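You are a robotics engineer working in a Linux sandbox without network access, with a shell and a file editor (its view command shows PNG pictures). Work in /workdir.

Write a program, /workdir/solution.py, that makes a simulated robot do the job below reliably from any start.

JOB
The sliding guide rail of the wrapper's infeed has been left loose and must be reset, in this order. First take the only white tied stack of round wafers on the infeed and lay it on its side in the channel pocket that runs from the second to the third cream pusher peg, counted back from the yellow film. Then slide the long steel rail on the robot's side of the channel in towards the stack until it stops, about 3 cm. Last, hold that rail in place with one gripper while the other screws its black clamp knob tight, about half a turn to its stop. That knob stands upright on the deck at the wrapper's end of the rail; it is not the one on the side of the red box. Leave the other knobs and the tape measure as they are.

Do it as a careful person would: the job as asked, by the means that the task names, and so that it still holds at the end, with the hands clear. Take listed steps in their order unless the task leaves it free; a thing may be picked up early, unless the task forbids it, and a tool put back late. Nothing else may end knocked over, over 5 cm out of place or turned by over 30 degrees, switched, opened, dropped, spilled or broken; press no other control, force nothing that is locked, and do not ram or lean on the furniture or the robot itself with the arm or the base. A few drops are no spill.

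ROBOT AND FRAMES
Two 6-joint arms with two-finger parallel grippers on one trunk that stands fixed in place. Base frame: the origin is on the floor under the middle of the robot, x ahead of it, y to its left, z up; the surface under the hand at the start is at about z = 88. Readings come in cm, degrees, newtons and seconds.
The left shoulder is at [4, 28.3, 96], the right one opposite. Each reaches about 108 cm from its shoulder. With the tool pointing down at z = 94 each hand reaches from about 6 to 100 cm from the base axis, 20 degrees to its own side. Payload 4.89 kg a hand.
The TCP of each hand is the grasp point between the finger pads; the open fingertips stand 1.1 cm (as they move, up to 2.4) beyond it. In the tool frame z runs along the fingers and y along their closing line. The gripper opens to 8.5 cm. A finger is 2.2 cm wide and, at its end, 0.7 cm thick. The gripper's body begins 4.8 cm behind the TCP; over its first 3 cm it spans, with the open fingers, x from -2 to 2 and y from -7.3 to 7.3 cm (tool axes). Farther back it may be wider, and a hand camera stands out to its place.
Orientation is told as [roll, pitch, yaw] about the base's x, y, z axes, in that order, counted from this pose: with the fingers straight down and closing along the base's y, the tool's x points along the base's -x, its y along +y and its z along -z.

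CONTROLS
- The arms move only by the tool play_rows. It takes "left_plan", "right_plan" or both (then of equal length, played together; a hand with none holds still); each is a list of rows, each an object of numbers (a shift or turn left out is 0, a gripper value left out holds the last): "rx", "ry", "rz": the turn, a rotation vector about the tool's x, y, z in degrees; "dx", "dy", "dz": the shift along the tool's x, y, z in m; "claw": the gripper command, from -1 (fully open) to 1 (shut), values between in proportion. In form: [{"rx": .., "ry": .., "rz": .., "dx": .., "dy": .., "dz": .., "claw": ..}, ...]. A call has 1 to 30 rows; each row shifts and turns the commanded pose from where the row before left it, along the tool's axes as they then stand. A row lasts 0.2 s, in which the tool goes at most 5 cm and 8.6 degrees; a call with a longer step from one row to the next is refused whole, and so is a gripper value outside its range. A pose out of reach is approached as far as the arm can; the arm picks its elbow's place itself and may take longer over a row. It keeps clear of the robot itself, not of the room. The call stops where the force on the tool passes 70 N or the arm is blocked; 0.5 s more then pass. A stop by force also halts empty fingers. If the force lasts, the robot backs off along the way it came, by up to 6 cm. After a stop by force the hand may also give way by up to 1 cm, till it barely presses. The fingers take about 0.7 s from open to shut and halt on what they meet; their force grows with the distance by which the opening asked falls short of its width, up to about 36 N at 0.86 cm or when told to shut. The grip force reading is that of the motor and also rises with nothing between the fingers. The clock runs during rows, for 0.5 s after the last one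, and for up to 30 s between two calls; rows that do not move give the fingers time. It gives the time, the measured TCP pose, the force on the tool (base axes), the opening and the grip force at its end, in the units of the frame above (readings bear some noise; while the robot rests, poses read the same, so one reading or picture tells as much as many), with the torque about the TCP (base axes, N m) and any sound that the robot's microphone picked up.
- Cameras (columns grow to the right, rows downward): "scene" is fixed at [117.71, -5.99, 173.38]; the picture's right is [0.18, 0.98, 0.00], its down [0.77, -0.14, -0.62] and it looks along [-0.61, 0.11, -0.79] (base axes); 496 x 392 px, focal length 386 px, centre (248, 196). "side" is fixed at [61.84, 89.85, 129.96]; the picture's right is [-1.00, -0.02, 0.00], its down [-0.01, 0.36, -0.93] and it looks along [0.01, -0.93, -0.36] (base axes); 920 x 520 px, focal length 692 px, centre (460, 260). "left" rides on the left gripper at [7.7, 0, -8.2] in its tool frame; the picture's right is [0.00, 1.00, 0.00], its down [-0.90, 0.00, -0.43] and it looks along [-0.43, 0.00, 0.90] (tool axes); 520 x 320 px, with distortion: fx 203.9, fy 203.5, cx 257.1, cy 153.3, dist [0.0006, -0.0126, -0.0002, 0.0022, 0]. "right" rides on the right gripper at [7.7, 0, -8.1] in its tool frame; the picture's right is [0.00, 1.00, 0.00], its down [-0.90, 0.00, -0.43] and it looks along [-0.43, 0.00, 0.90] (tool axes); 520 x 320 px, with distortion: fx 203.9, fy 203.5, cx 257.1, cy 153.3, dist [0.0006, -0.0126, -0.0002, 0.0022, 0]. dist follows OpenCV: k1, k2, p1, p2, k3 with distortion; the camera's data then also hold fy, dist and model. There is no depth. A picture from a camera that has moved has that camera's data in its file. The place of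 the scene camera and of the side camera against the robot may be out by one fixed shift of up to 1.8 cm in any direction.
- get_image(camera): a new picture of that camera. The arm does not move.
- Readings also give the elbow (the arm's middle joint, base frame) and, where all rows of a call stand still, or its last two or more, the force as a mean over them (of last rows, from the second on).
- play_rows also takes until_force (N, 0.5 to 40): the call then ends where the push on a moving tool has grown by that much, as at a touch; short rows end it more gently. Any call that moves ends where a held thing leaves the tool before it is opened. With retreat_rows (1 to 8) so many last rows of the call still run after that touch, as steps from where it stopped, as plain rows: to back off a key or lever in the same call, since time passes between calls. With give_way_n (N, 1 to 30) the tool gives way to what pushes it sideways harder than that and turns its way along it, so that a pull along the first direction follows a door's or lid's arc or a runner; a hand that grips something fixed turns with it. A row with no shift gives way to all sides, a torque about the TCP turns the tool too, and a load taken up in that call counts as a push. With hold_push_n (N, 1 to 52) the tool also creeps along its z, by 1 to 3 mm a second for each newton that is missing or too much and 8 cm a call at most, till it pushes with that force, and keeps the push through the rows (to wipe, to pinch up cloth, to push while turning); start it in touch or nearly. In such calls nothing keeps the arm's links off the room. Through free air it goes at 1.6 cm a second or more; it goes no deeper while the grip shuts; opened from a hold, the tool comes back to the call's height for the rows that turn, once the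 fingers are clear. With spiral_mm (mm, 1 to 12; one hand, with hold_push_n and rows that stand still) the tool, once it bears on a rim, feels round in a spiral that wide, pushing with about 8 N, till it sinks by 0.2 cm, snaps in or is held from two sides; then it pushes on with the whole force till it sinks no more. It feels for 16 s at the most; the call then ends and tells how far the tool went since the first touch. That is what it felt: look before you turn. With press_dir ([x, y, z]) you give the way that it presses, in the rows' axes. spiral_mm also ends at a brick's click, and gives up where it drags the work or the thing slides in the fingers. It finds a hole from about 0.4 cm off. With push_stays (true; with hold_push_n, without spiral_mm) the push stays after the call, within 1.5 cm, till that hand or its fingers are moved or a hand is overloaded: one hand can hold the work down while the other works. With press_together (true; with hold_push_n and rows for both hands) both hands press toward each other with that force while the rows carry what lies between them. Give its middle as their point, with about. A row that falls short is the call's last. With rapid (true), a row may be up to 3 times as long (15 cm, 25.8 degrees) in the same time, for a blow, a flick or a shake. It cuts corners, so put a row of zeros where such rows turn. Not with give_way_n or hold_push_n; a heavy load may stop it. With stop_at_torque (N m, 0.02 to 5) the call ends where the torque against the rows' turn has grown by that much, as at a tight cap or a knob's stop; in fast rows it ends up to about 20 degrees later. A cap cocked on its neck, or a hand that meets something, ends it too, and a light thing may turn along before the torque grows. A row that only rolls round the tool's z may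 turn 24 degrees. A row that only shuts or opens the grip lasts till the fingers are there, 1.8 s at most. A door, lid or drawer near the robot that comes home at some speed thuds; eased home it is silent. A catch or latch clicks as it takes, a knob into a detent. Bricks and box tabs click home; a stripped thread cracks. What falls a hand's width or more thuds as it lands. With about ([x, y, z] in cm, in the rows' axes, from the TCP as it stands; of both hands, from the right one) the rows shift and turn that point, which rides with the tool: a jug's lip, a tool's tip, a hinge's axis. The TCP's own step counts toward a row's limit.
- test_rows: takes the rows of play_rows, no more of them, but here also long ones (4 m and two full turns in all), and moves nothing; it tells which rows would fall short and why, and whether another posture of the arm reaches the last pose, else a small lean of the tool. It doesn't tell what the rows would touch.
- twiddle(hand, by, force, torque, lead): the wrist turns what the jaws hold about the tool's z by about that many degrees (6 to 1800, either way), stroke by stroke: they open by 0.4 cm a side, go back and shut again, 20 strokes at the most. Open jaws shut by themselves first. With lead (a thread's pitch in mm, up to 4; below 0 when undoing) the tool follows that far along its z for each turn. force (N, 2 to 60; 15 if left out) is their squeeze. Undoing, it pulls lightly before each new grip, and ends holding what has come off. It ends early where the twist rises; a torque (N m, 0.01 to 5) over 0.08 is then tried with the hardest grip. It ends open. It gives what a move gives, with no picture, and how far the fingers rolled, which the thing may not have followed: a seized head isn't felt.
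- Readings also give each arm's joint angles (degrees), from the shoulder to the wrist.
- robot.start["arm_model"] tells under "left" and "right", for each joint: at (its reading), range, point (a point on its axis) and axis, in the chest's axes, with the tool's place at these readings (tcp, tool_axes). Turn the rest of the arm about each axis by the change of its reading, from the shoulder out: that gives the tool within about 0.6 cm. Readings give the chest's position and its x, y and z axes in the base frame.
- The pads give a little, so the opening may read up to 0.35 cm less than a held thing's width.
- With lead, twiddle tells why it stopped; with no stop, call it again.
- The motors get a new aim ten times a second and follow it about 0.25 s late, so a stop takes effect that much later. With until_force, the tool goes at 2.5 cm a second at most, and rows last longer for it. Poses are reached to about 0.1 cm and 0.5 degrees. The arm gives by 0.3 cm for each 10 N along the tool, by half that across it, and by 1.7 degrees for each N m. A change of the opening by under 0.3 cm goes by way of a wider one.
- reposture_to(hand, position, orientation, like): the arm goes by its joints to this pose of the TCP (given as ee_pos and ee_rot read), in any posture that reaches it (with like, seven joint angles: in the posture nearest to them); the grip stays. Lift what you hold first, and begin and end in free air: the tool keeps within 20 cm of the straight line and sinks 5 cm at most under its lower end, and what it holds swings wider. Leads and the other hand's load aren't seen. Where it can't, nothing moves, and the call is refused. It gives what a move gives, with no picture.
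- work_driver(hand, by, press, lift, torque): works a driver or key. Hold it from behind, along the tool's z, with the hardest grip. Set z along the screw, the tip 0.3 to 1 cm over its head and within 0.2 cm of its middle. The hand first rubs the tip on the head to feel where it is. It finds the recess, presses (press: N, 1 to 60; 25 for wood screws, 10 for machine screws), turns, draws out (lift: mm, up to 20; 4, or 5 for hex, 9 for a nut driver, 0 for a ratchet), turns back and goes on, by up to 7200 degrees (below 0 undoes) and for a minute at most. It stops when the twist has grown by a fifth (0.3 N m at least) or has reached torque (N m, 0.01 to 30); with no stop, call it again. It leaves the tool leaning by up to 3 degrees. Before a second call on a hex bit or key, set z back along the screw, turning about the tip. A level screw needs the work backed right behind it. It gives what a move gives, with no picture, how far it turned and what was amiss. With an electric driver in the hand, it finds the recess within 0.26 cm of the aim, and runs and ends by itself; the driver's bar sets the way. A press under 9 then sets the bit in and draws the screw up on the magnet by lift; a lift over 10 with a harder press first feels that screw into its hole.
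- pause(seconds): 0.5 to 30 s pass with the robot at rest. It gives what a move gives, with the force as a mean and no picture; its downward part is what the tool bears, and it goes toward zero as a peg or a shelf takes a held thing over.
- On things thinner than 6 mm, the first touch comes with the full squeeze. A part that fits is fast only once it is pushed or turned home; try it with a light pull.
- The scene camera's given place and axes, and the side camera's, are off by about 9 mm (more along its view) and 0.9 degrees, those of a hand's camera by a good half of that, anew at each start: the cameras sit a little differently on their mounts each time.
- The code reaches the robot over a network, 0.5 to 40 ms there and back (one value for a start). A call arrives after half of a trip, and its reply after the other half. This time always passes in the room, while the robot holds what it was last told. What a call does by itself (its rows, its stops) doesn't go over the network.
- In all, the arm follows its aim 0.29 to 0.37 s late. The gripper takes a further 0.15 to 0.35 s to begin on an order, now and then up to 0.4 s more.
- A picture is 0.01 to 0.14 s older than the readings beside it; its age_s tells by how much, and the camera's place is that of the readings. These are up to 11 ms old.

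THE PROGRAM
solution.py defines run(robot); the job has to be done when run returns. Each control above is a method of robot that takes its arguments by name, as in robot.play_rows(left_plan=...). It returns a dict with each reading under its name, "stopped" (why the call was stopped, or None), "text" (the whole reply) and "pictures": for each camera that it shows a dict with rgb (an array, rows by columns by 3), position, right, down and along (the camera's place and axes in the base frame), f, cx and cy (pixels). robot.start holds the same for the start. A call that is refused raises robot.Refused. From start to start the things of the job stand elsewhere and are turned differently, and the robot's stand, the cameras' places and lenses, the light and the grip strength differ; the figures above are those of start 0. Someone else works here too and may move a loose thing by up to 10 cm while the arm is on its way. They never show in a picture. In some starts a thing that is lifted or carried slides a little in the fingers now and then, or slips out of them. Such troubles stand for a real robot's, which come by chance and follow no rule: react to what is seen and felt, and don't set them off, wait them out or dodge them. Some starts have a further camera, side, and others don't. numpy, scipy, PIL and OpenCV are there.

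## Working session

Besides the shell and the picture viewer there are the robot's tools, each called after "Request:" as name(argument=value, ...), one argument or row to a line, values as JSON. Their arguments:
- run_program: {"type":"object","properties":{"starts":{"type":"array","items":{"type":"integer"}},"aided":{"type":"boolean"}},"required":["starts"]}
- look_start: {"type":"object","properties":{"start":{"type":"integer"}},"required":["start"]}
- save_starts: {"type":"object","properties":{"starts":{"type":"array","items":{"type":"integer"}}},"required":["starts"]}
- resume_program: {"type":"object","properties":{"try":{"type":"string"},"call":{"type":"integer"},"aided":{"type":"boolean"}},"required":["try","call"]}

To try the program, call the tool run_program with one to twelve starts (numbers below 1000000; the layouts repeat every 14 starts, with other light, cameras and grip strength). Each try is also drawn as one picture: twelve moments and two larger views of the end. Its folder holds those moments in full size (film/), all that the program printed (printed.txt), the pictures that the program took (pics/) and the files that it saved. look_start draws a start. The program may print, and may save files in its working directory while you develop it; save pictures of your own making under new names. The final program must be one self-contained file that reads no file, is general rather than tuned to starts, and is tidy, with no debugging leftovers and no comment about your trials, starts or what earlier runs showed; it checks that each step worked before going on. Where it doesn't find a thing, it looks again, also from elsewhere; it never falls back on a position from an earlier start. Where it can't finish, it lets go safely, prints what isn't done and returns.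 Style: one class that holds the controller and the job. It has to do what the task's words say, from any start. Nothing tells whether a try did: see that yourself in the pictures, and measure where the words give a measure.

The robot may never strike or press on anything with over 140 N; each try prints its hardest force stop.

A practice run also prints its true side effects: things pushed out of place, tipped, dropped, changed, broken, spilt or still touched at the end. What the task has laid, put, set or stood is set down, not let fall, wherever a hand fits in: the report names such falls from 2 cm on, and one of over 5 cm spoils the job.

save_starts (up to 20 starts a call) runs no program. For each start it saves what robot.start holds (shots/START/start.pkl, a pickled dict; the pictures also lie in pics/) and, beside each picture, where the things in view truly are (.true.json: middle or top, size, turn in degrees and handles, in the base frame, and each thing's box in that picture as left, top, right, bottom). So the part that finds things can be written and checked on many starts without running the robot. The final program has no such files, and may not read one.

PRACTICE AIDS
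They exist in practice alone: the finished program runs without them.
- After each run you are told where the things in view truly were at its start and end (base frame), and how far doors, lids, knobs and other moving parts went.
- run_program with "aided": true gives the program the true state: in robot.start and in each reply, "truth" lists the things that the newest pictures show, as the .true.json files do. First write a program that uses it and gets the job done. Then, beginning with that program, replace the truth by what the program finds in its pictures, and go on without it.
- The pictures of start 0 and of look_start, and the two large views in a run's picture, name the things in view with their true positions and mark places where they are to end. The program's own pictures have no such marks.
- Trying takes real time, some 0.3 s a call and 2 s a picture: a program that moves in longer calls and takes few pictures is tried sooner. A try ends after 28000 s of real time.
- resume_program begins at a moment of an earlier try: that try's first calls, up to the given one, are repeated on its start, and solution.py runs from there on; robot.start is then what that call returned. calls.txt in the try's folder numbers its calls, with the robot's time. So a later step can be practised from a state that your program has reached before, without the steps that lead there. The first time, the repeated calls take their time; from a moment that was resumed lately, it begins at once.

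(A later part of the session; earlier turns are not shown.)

View /tmp/a.png

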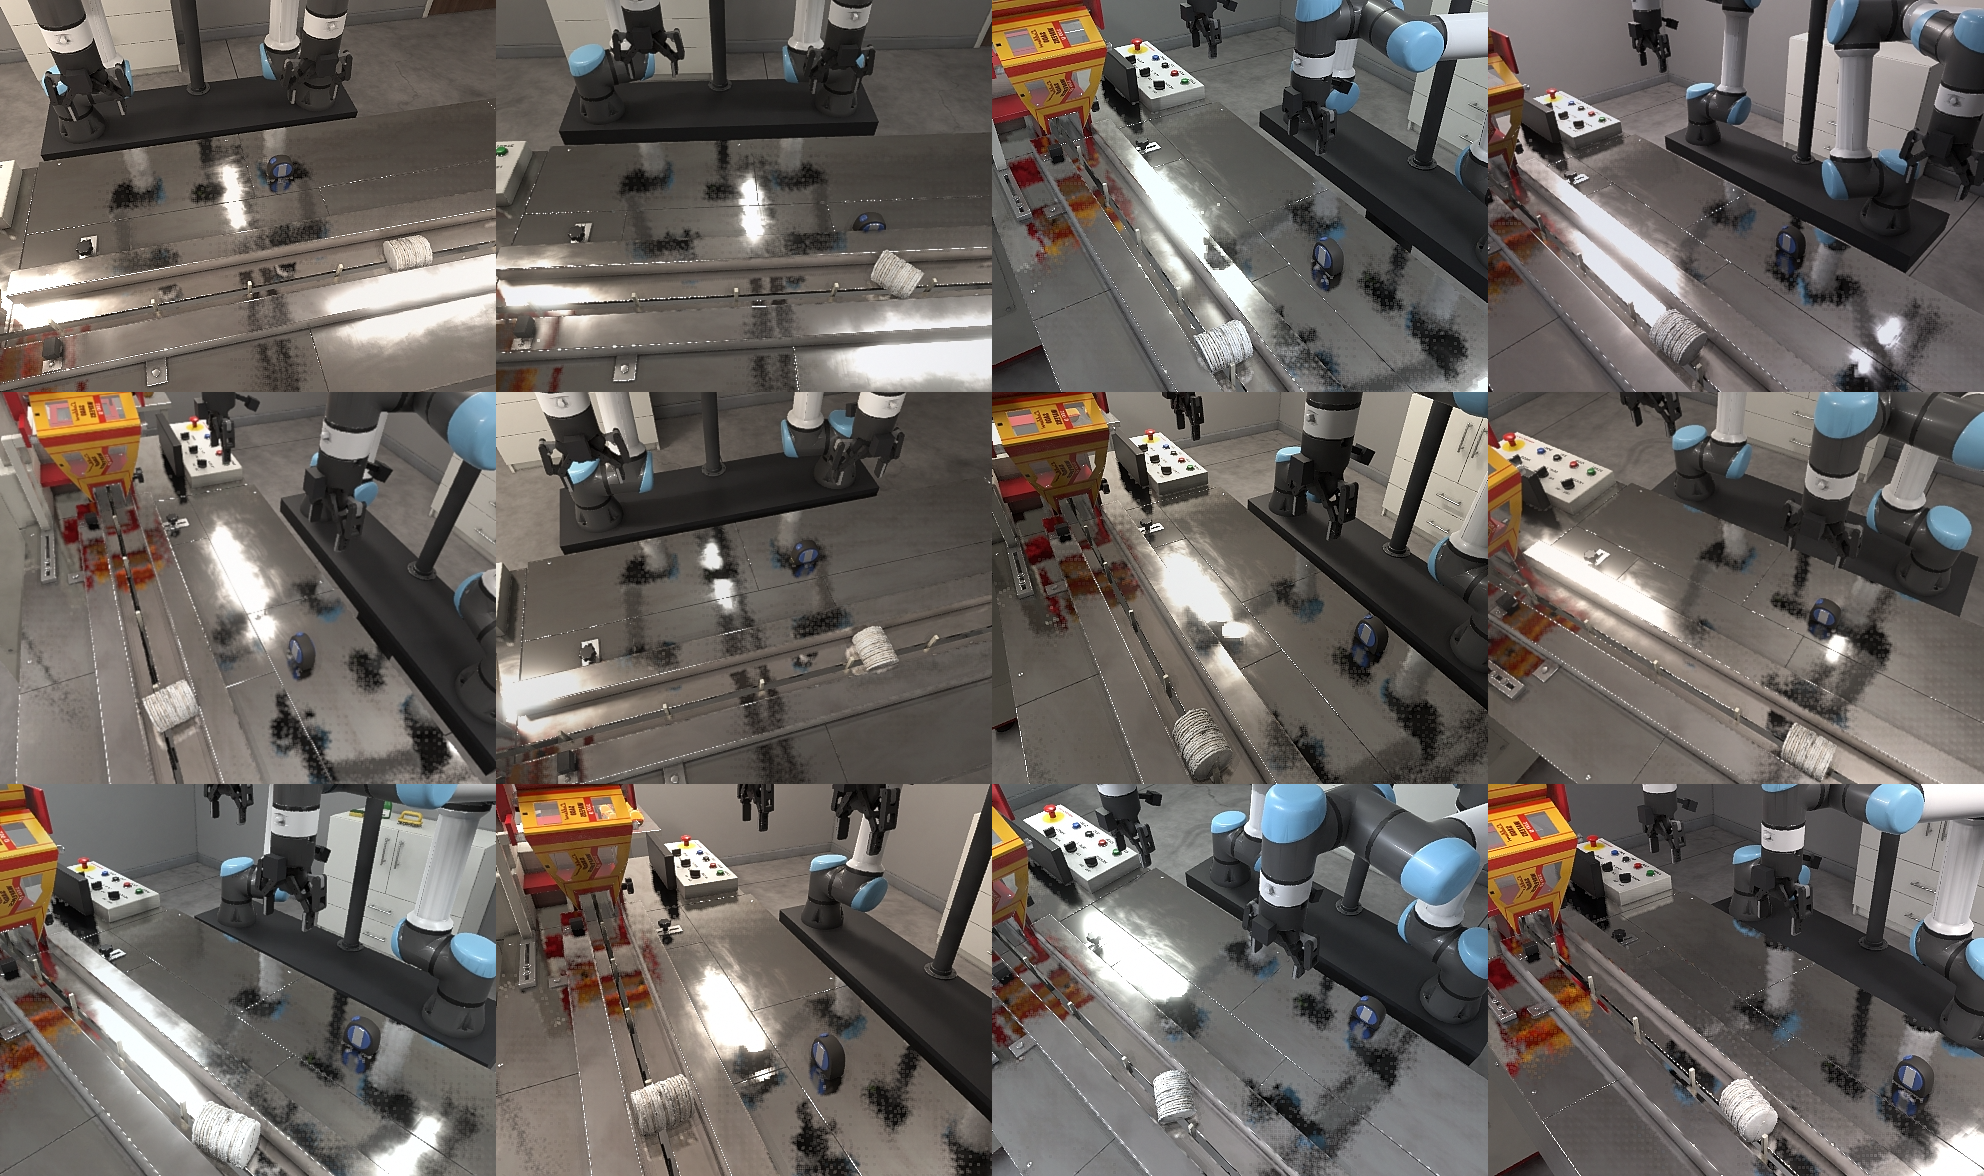

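View /tmp/b.png

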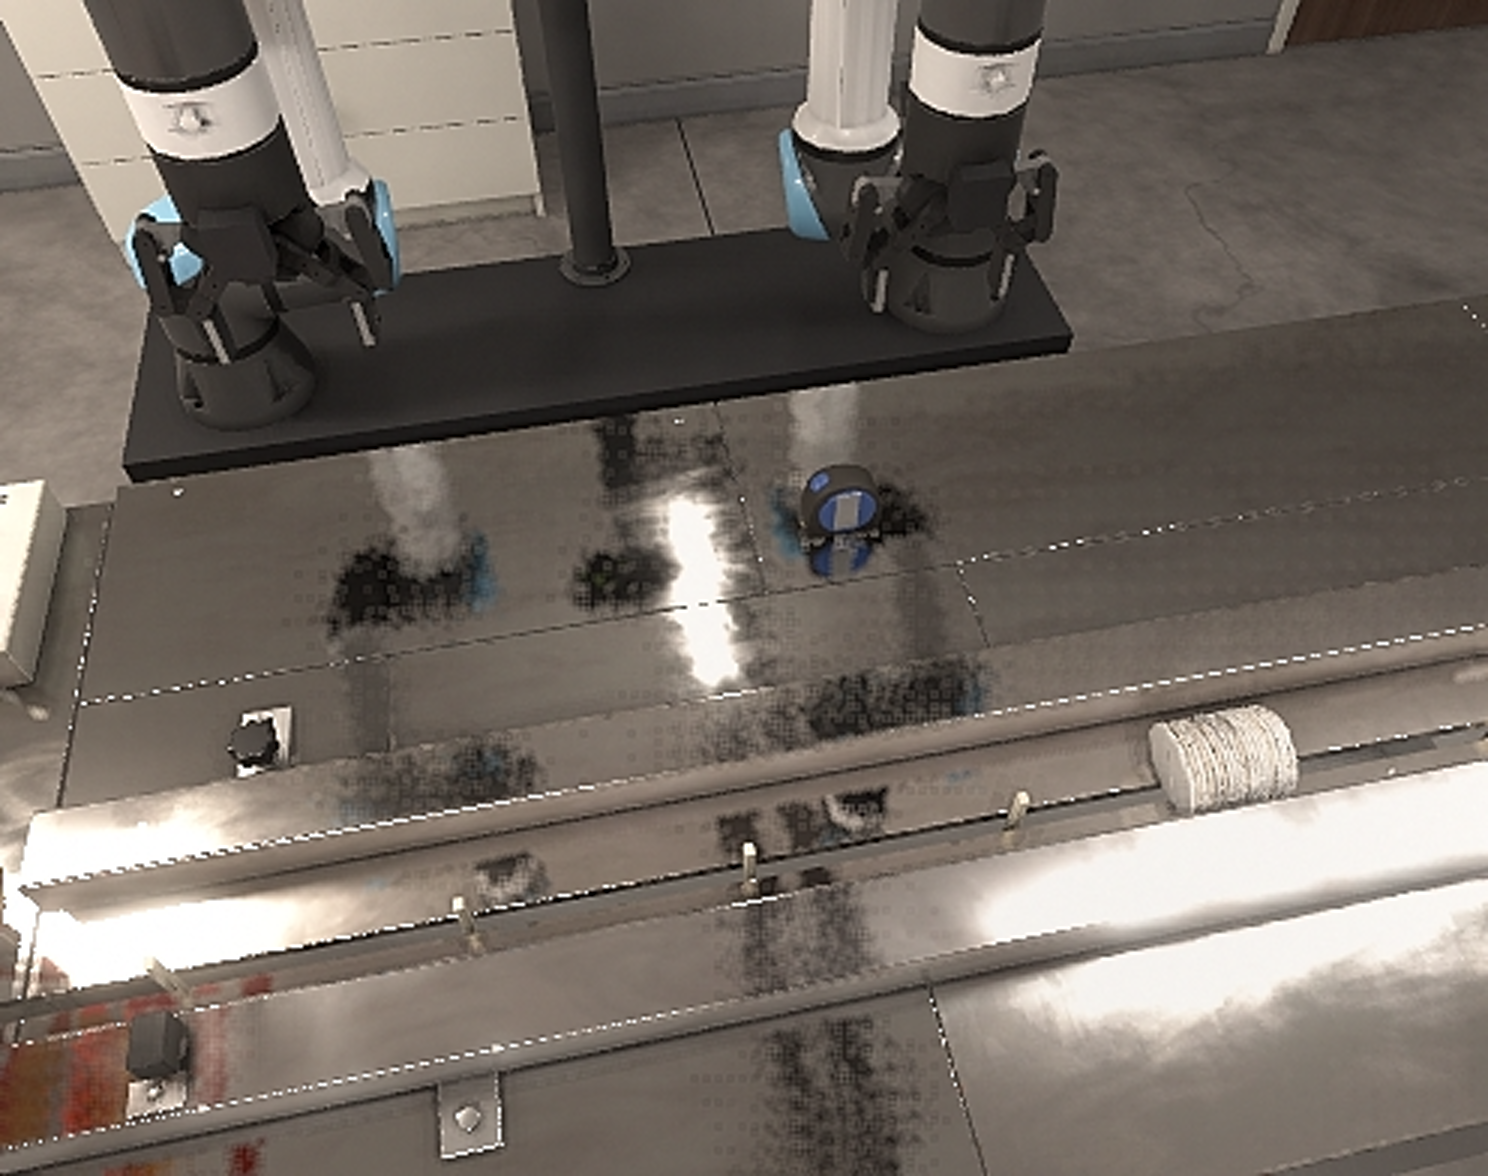

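View /tmp/c.png

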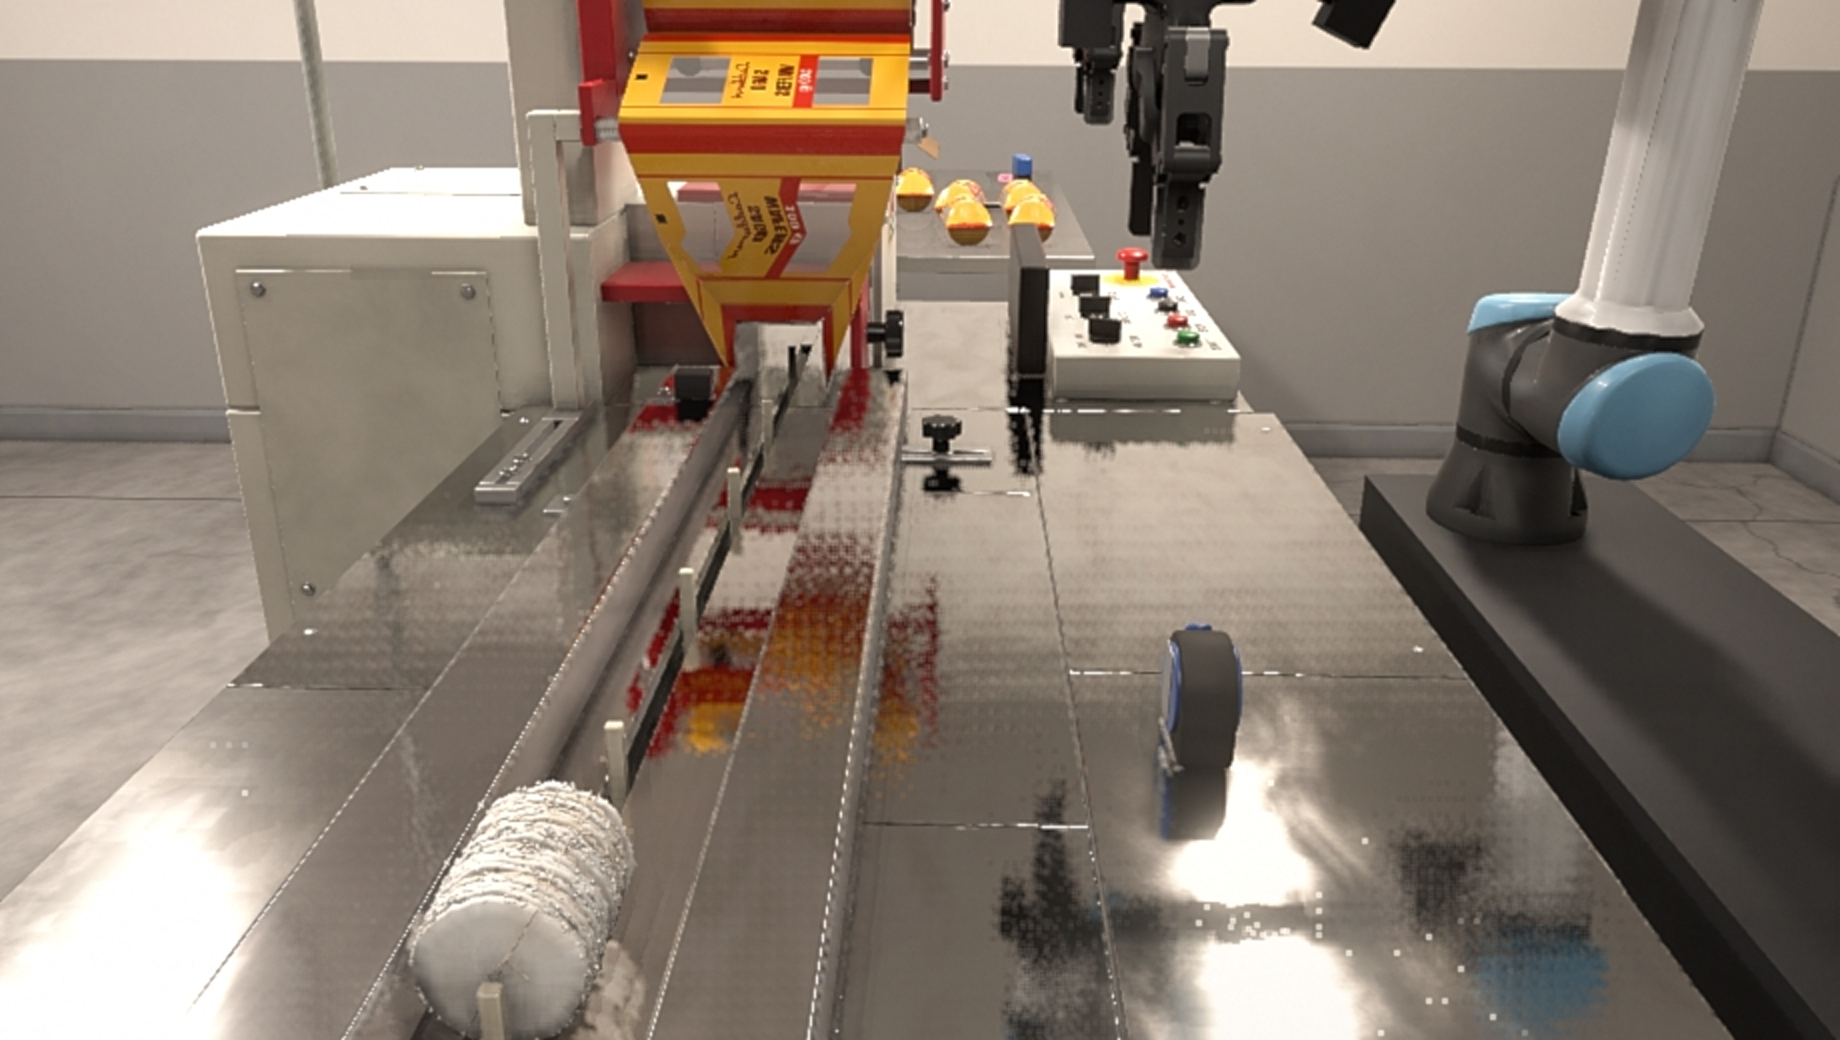

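```bash
mkdir -p /workdir/dev; cd /workdir; cat > dev/base.py <<'E'
import pickle
import numpy as np
import cv2
from scipy.spatial.transform import Rotation as Rot

R0 = np.diag([-1.0, 1.0, -1.0])


def ori(roll=0, pitch=0, yaw=0):
    return Rot.from_euler('xyz', [roll, pitch, yaw], degrees=True).as_matrix() @ R0


class Dev:
    def __init__(self, robot):
        self.robot = robot
        self.s = robot.start
        self.n = 0

    def pose(self, h):
        return np.array(self.s[h + '_ee_pos'], float), ori(*self.s[h + '_ee_rot'])

    def rows(self, h, p, R, n, claw=None):
        p0, Ra = self.pose(h)
        rv = Rot.from_matrix(Ra.T @ R).as_rotvec() / n
        out = []
        for i in range(n):
            Ri = Ra @ Rot.from_rotvec(rv * i).as_matrix()
            d = Ri.T @ (np.array(p) - p0) / n / 100
            r = dict(zip(('dx', 'dy', 'dz', 'rx', 'ry', 'rz'), map(float, list(d) + list(np.degrees(rv)))))
            if claw is not None:
                r['claw'] = claw
            out.append(r)
        return out

    def go(self, step=4.0, turn=8.0, claw=None, opts={}, **t):
        n = 1
        for h, (p, R) in t.items():
            p0, Ra = self.pose(h)
            n = max(n, int(np.ceil(np.linalg.norm(np.array(p) - p0) / step)),
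                    int(np.ceil(np.degrees(Rot.from_matrix(Ra.T @ R).magnitude()) / turn)))
        plans = {h + '_plan': self.rows(h, p, R, n, claw) for h, (p, R) in t.items()}
        for i in range(0, n, 30):
            self.s = self.robot.play_rows(**{k: v[i:i + 30] for k, v in plans.items()}, **opts)
            if self.s['stopped']:
                break
        for h in t:
            print(h, 'aim', np.round(t[h][0], 2), 'got', self.s[h + '_ee_pos'], self.s[h + '_ee_rot'], 'F', self.s[h + '_contact_force'], 'w', self.s[h + '_grip_width'], 't', self.s['clock'], self.s['stopped'])
        return self.s

    def claw(self, h, c):
        self.s = self.robot.play_rows(**{h + '_plan': [{'claw': c}]})
        print(h, 'claw', c, self.s[h + '_grip_width'], self.s[h + '_gripper_force'], self.s[h + '_contact_force'], self.s[h + '_ee_pos'])
        return self.s

    def shot(self, cam, name=None):
        r = self.robot.get_image(camera=cam)
        self.n += 1
        pickle.dump(r, open('%s_%02d_%s.pkl' % (name or 'shot', self.n, cam), 'wb'))
        return r

E
cat > dev/e1.py <<'E'
def run(robot):
    d = Dev(robot)
    s = d.go(left=([75, 22, 112], ori()), right=([70, -20, 112], ori()))
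    print(s['text']); print(s.keys(), s['pictures'].keys())
    r = d.shot('left'); print(r['text'], r.keys())
    d.shot('right')
    d.go(left=([80, 39.6, 106], ori(0, 25, 0)), right=([62.8, -35, 100], ori(0, 0, 0)))
    d.shot('left'); d.shot('right')
    d.go(left=([80, 33, 100], ori(0, 0, 90)), right=([72, -30, 104], ori(0, 0, 0)))
    d.shot('left'); d.shot('right')
    d.go(left=([80, 39.6, 102], ori(0, 0, 90)), right=([75, -35, 104], ori(0, 0, -90)))
    d.shot('left'); d.shot('right')
    d.go(left=([78, 30, 100], ori(0, -35, 90)), right=([75, -38, 100], ori(0, -35, -90)))
    d.shot('left'); d.shot('right')
    d.go(left=([78, 30, 112], ori(0, 0, 0)), right=([75, -30, 118], ori(0, 0, 0)))
    d.shot('left'); d.shot('right')
E
cat dev/base.py dev/e1.py > solution.py
```

```text
(no output)
```

Request:
run_program(
  starts=[0],
  aided=true,
)

```text
start 0: the program ran to its end; ended at 16 s after 18 calls; force stops 0; side effects: none; picture: runs/002_start0/film.png
truly, at the start (base frame, cm): fanned tied wafer stack middle [80.0, 39.6, 91.6], turned -90.0 degrees; head feed pocket top [80.0, -8.7, 88.0], turned -90.0 degrees; sliding guide rail middle [69.7, 41.2, 90.3], slid to 3.0 (shut 0.0, open 3.0); head clamp knob middle [62.8, -35.0, 90.6], turned to 170.0 degrees (shut 0.0, open 180.0); tape measure middle [47.0, 17.6, 91.3], turned -90.0 degrees; chain pusher middle [80.0, 23.5, 88.2], slid to -0.0 (shut -10.4, open 0.4); chain pusher middle [80.0, -19.5, 88.2], slid to -0.0 (shut -10.4, open 0.4)
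truly, at the end (base frame, cm): fanned tied wafer stack middle [80.0, 39.6, 91.6], turned -90.0 degrees; head feed pocket top [80.0, -8.7, 88.0], turned -90.0 degrees; sliding guide rail middle [69.7, 41.2, 90.3], slid to 3.0 (shut 0.0, open 3.0); head clamp knob middle [62.8, -35.0, 90.6], turned to 170.0 degrees (shut 0.0, open 180.0); chain pusher middle [80.0, 23.5, 88.2], slid to -0.0 (shut -10.4, open 0.4); chain pusher middle [80.0, 45.0, 88.2], slid to -0.0 (shut -10.4, open 0.4); unwind roller middle [80.0, -60.0, 122.5], turned to -0.1 degrees (shut 0.0, open 360.0); chain pusher middle [80.0, -19.5, 88.2], slid to -0.0 (shut -10.4, open 0.4); chain pusher middle [80.0, -41.0, 88.2], slid to -0.0 (shut -10.4, open 0.4); chain carrier middle [80.5, 33.1, 79.4], slid to 0.0 (shut -100.8, open 110.4); chain carrier middle [80.5, 23.5, 79.4], slid to 0.0 (shut -110.4, open 100.8); chain pusher middle [80.0, 2.0, 88.2], slid to -0.0 (shut -10.4, open 0.4); chain carrier middle [80.5, 11.6, 79.4], slid to 0.0 (shut -122.3, open 89.0); film roll middle [80.0, -65.0, 130.1], turned -90.0 degrees; chain carrier middle [80.4, -31.4, 79.4], slid to 0.0 (shut -165.3, open 46.0); former cheek middle [75.4, -59.3, 92.4], slid to 0.0 (shut 0.0, open 1.2)
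truly, parts that move: sliding guide rail slides from 0 (shut) to 30 (open) mm: 30 at the start, 30 to 30 on the way, 30 at the end; head clamp knob turns from 0 (shut) to 180 (open) degrees: 170 at the start, 170 to 170 on the way, 170 at the end; chain pusher slides from -104 (shut) to 4 (open) mm: -0 at the start, -0 to -0 on the way, -0 at the end; unwind roller turns from 0 (shut) to 360 (open) degrees: -0.1 at the start, -0.1 to -0.1 on the way, -0.1 at the end; former width knob turns from 0 (shut) to 270 (open) degrees: 0 at the start, 0 to 0 on the way, 0 at the end; former cheek slides from 0 (shut) to 12 (open) mm: 0 at the start, 0 to 0 on the way, 0 at the end; chain carrier slides from -1223 (shut) to 890 (open) mm: 0 at the start, 0 to 0 on the way, 0 at the end; chain carrier slides from -1008 (shut) to 1104 (open) mm: 0 at the start, 0 to 0 on the way, 0 at the end
 w 8.48 t 2.2 None
clock: 2.2
left_ee_pos: [75.02, 21.97, 112.07]
left_ee_rot: [0.0, 0.1, 0.0]
left_contact_force: [-0.4, -0.6, -0.3]
left_wrist_torque: [0.0, -0.02, 0.02]
left_grip_width: 8.52
left_gripper_force: 0.0
left_joint angles: [5.4, 30.6, 0.0, 53.9, 84.4, 90.0, 5.4]
left_elbow: [27.48, 39.44, 132.71]
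right_ee_pos: [70.08, -20.05, 111.94]
right_ee_rot: [0.0, 0.1, 0.0]
right_contact_force: [-0.4, -0.2, 0.0]
right_wrist_torque: [-0.01, 0.02, 0.01]
right_grip_width: 8.48
right_gripper_force: 0.1
right_joint angles: [7.5, 24.0, 0.0, 64.1, 88.0, 90.0, 7.5]
right_elbow: [22.97, -39.12, 134.73]
left joints allow a turn about the tool's z of: [180.0, -170.0]
right joints allow a turn about the tool's z of: [160.0, -180.0]
chest position: [0.01, 0.01, 95.99]
chest axes: [[1.0, 0.0, 0.0], [0.0, 1.0, 0.0], [0.0, 0.0, 1.0]]
dict_keys(['stopped', 'text', 'clock', 'left_ee_pos', 'left_ee_rot', 'left_contact_force', 'left_wrist_torque', 'left_grip_width', 'left_gripper_force', 'left_joint angles', 'left_elbow', 'right_ee_pos', 'right_ee_rot', 'right_contact_force', 'right_wrist_torque', 'right_grip_width', 'right_gripper_force', 'right_joint angles', 'right_elbow', "left joints allow a turn about the tool's z of", "right joints allow a turn about the tool's z of", 'chest position', 'chest axes', 'truth', 'pictures']) dict_keys([])
taken dict_keys(['stopped', 'text', 'taken', 'truth', 'pictures'])
left aim [ 80.   39.6 106. ] got [79.75, 38.94, 106.04] [0.0, 23.5, 0.0] F [0.8, 0.1, 0.0] w 8.52 t 4.4 None
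right aim [ 62.8 -35.  100. ] got [62.86, -34.91, 100.14] [0.0, 0.0, 0.0] F [0.1, -0.3, 0.0] w 8.48 t 4.4 None
left aim [ 80  33 100] got [79.91, 32.98, 100.18] [0.2, 0.2, 89.9] F [-1.2, 0.7, -0.2] w 8.52 t 7.6 None
right aim [ 72 -30 104] got [71.79, -30.08, 103.97] [0.0, 0.0, 0.0] F [-0.2, 0.8, -0.1] w 8.48 t 7.6 None
left aim [ 80.   39.6 102. ] got [79.95, 39.55, 101.98] [0.1, -0.1, 90.2] F [0.9, 0.3, -0.1] w 8.52 t 10.9 None
right aim [ 75 -35 104] got [75.06, -34.93, 103.87] [0.2, 0.1, -90.0] F [-0.6, 0.2, 0.1] w 8.48 t 10.9 None
left aim [ 78  30 100] got [78.2, 30.05, 100.05] [-0.2, -35.1, 90.0] F [-1.1, -0.3, 0.3] w 8.52 t 12.7 None
right aim [ 75 -38 100] got [74.99, -38.11, 100.16] [-0.2, -34.9, -89.7] F [0.2, -0.1, -0.4] w 8.48 t 12.7 None
left aim [ 78  30 112] got [77.92, 29.84, 111.89] [0.0, -0.4, -0.1] F [-0.4, -0.3, 0.7] w 8.52 t 15.9 None
right aim [ 75 -30 118] got [75.09, -29.93, 117.95] [-0.1, -0.3, -0.2] F [0.3, 0.3, 0.5] w 8.48 t 15.9 None
```

```bash
cd /workdir; ls runs/002_start0 runs/002_start0/pics; cat runs/002_start0/calls.txt | head -30; cat > dev/mont.py <<'E'
import sys,cv2,numpy as np
out=sys.argv[1]; cols=int(sys.argv[2]); sc=float(sys.argv[3]); fs=sys.argv[4:]
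ims=[]
for f in fs:
    i=cv2.imread(f); 
    if ims: i=cv2.resize(i,ims[0].shape[1::-1],interpolation=cv2.INTER_CUBIC)
    else: i=cv2.resize(i,None,fx=sc,fy=sc,interpolation=cv2.INTER_CUBIC)
    cv2.putText(i,'/'.join(f.split('/')[-3:]),(3,12),0,0.45,(0,255,0),1); ims.append(i)
while len(ims)%cols: ims.append(ims[0]*0)
cv2.imwrite(out,np.vstack([np.hstack(ims[i:i+cols]) for i in range(0,len(ims),cols)]))
E
python3 dev/mont.py /tmp/a.png 2 1.8 $(ls runs/002_start0/pics/*left.png | tail -6); python3 dev/mont.py /tmp/b.png 2 1.8 $(ls runs/002_start0/pics/*right.png | tail -6)
```

```text
runs/002_start0:
calls.txt
film
film.png
pics
printed.txt
shot_01_left.pkl
shot_02_right.pkl
shot_03_left.pkl
shot_04_right.pkl
shot_05_left.pkl
shot_06_right.pkl
shot_07_left.pkl
shot_08_right.pkl
shot_09_left.pkl
shot_10_right.pkl
shot_11_left.pkl
shot_12_right.pkl
solution.py

runs/002_start0/pics:
000_left.json
000_left.png
000_right.json
000_right.png
000_scene.json
000_scene.png
000_side.json
000_side.png
002_left.json
002_left.png
003_right.json
003_right.png
005_left.json
005_left.png
006_right.json
006_right.png
009_left.json
009_left.png
010_right.json
010_right.png
012_left.json
012_left.png
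013_right.json
013_right.png
016_left.json
016_left.png
017_right.json
017_right.png
019_left.json
019_left.png
020_right.json
020_right.png
1 2.2 s play_rows
2 2.2 s get_image
3 2.3 s get_image
4 4.4 s play_rows
5 4.4 s get_image
6 4.5 s get_image
7 7.6 s play_rows
8 7.6 s get_image
9 7.7 s get_image
10 10.9 s play_rows
11 10.9 s get_image
12 11.0 s get_image
13 12.7 s play_rows
14 12.8 s get_image
15 12.8 s get_image
16 15.9 s play_rows
17 16.0 s get_image
18 16.0 s get_image
```

View /tmp/a.png

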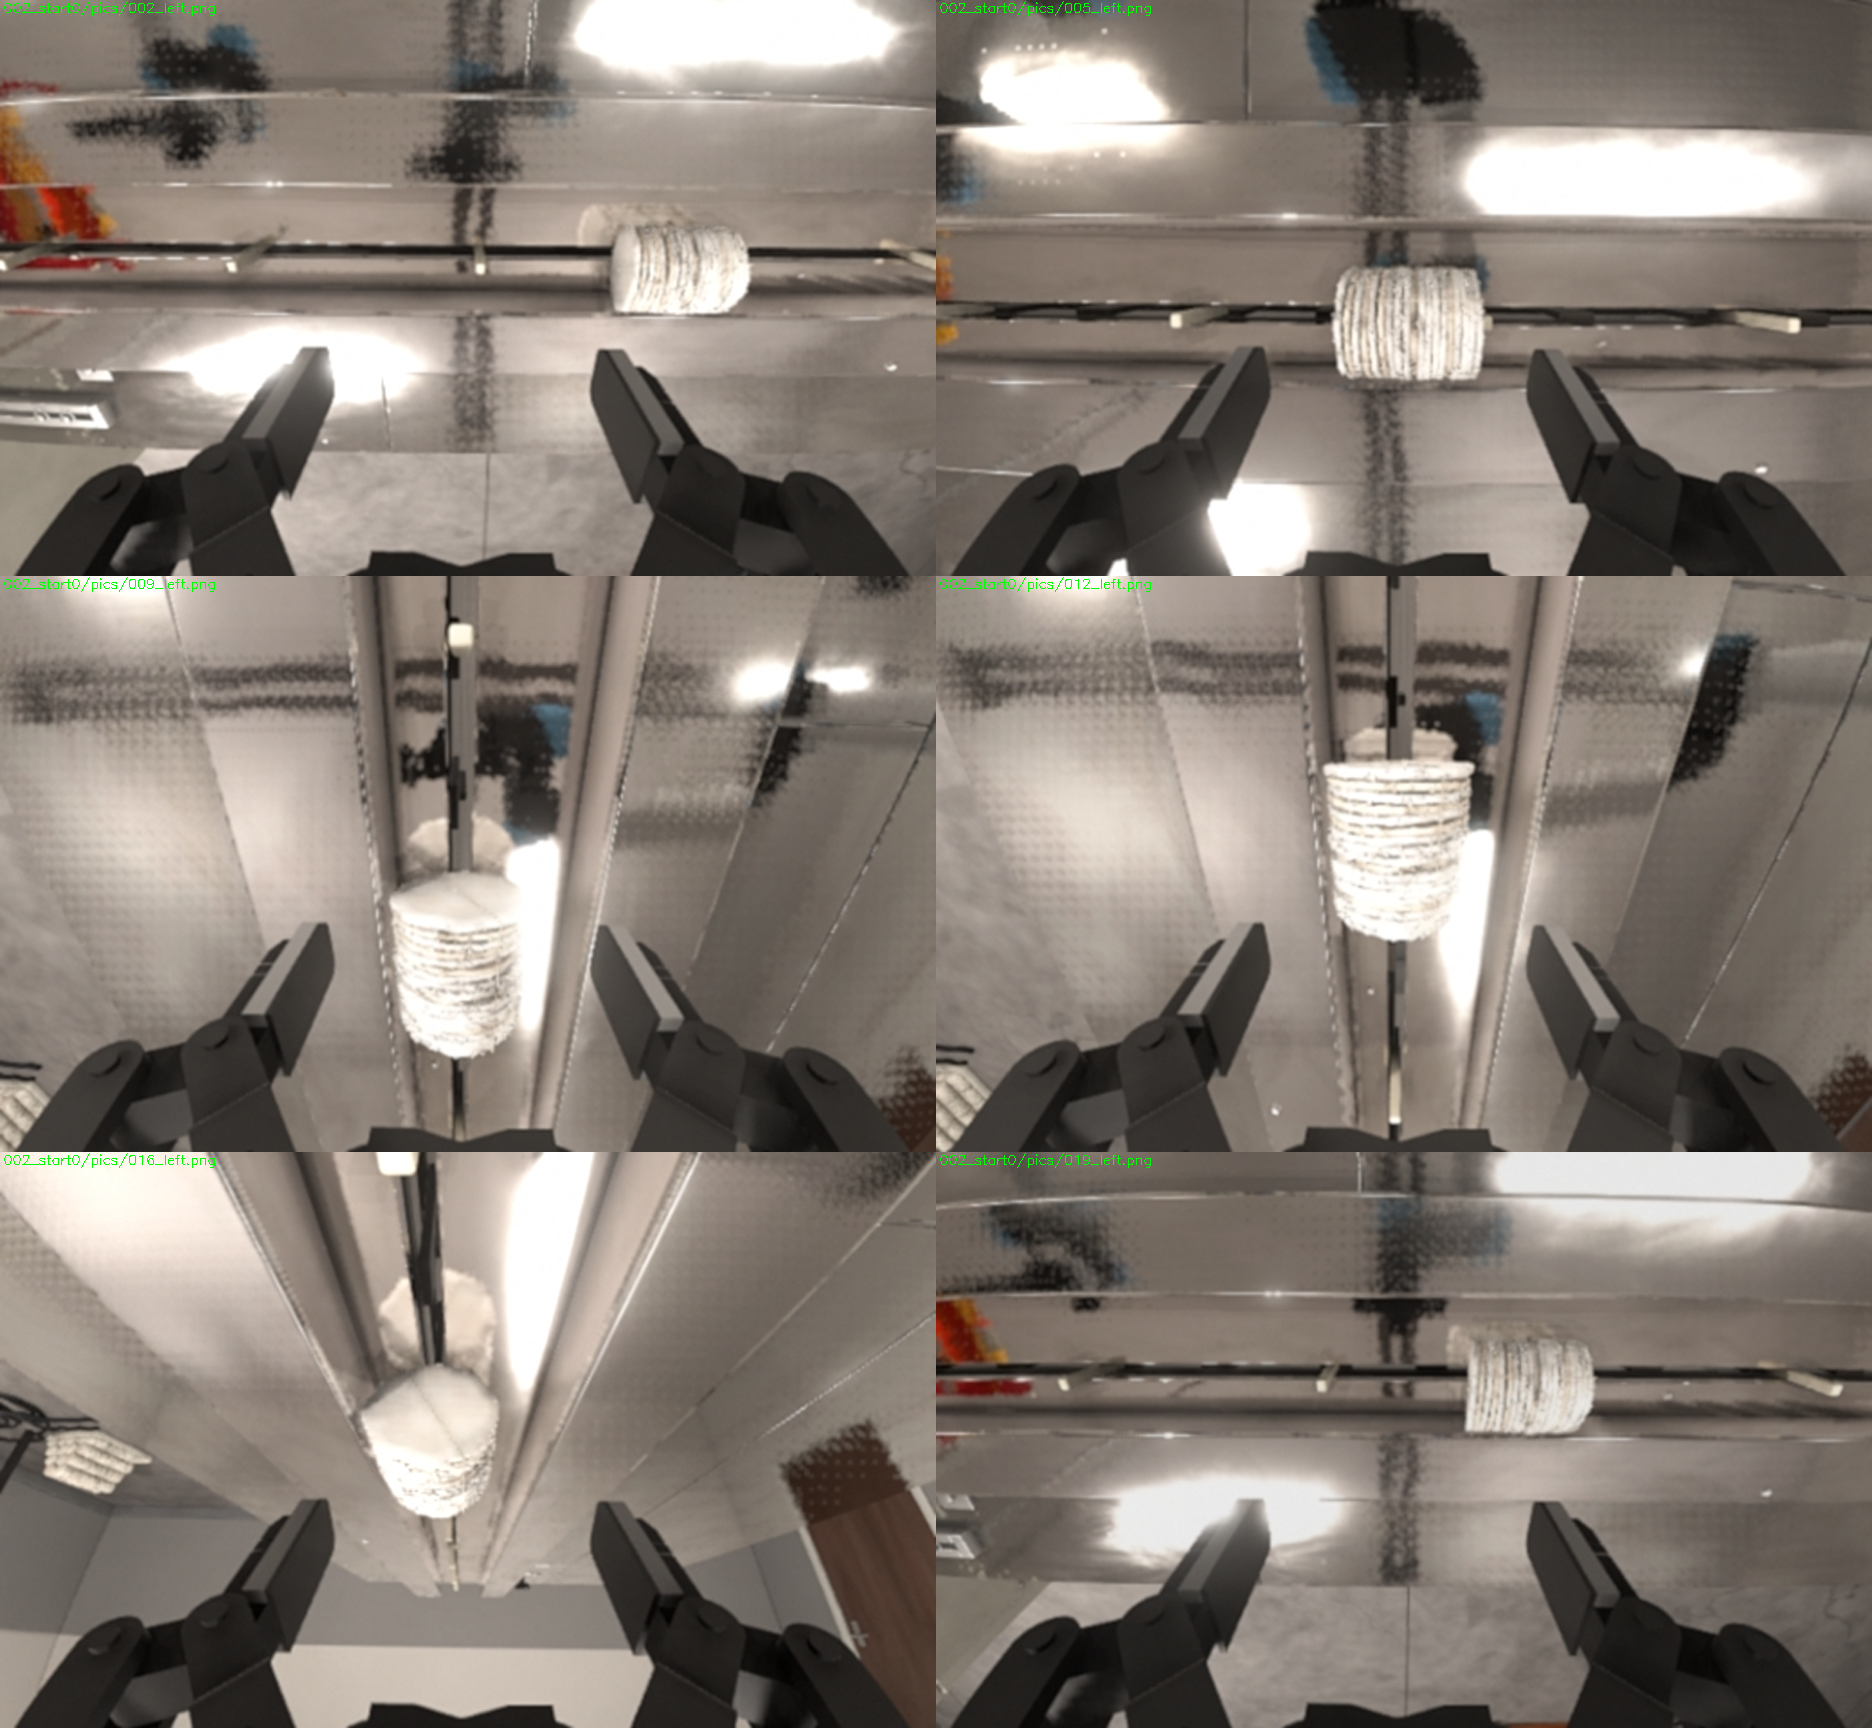

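View /tmp/b.png

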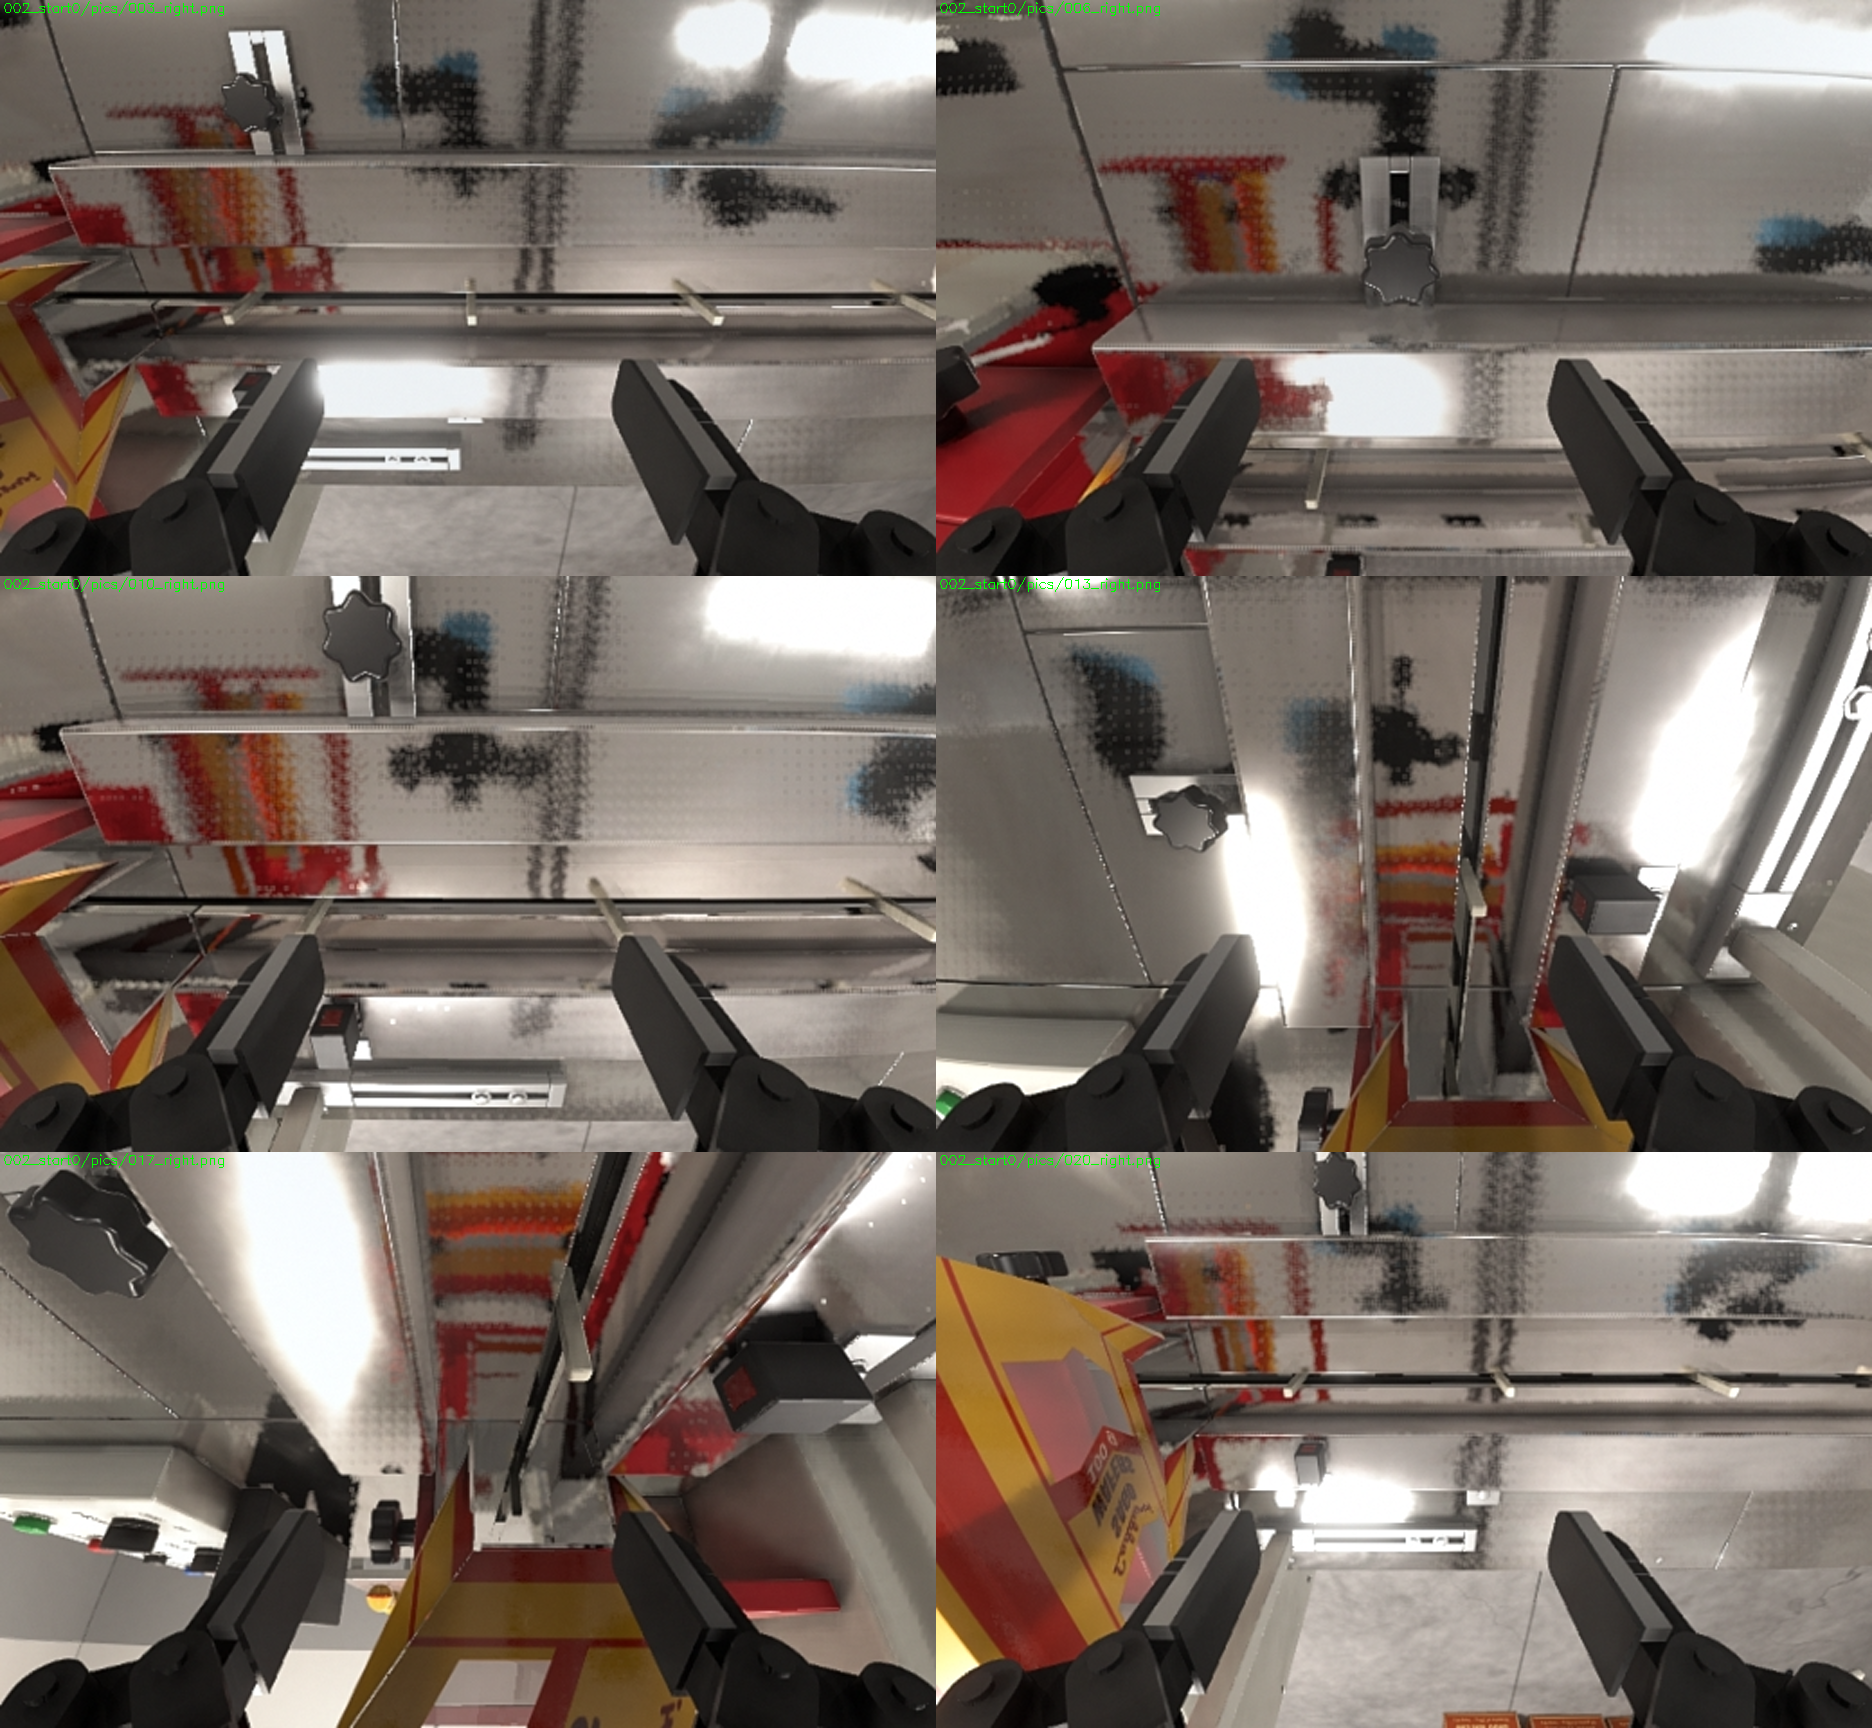

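```bash
cd /workdir; cat > dev/e2.py <<'E'
def run(robot):
    d = Dev(robot)
    d.claw('right', 1)
    def touch(p, q, f=5, R=ori()):
        d.go(right=(p, R))
        print('TOUCH', end=' ')
        d.go(right=(q, R), step=0.25, opts=dict(until_force=f))
        r = robot.pause(seconds=0.5); d.s = r
        print('   rest', r['right_ee_pos'], r['right_contact_force'], [t.get('now') for t in r.get('truth', []) if 'rail' in t['name']])
        d.go(right=(p, R))
    d.go(right=([60, -8, 98], ori()))
    touch([60, -8, 92], [60, -8, 88])
    touch([63.5, -8, 91.5], [68, -8, 91.5], 3)
    d.shot('right')
    d.go(right=([60, -8, 98], ori()))
    touch([69.7, -8, 98], [69.7, -8, 92])
    touch([87, -8, 98], [87, -8, 92])
    d.go(right=([78, -8, 98], ori()))
    touch([78, -8, 92], [78, -8, 88])
    touch([80, -8, 91.5], [85, -8, 91.5])
    touch([80, -8, 94], [85, -8, 94])
    touch([78, -8, 92], [71, -8, 92], 10)
    d.go(right=([78, -8, 98], ori()))
    d.go(right=([62.8, -8, 98], ori()))
    touch([62.8, -35, 98], [62.8, -35, 91])
    d.go(right=([62.8, -8, 98], ori()))
    d.go(right=([62.8, -8, 91.5], ori()))
    for i in range(16):
        d.go(right=([63.5 + i * 0.4, -8, 91.5], ori()), step=0.2)
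        if d.s['right_contact_force'][0] < -30: break
    print(d.s['text'])
    d.go(right=([62.8, -8, 91.5], ori()))
    d.go(right=([66, -20, 105], ori()))
    d.shot('right')
E
cat dev/base.py dev/e2.py > solution.py
```

```text
(no output)
```

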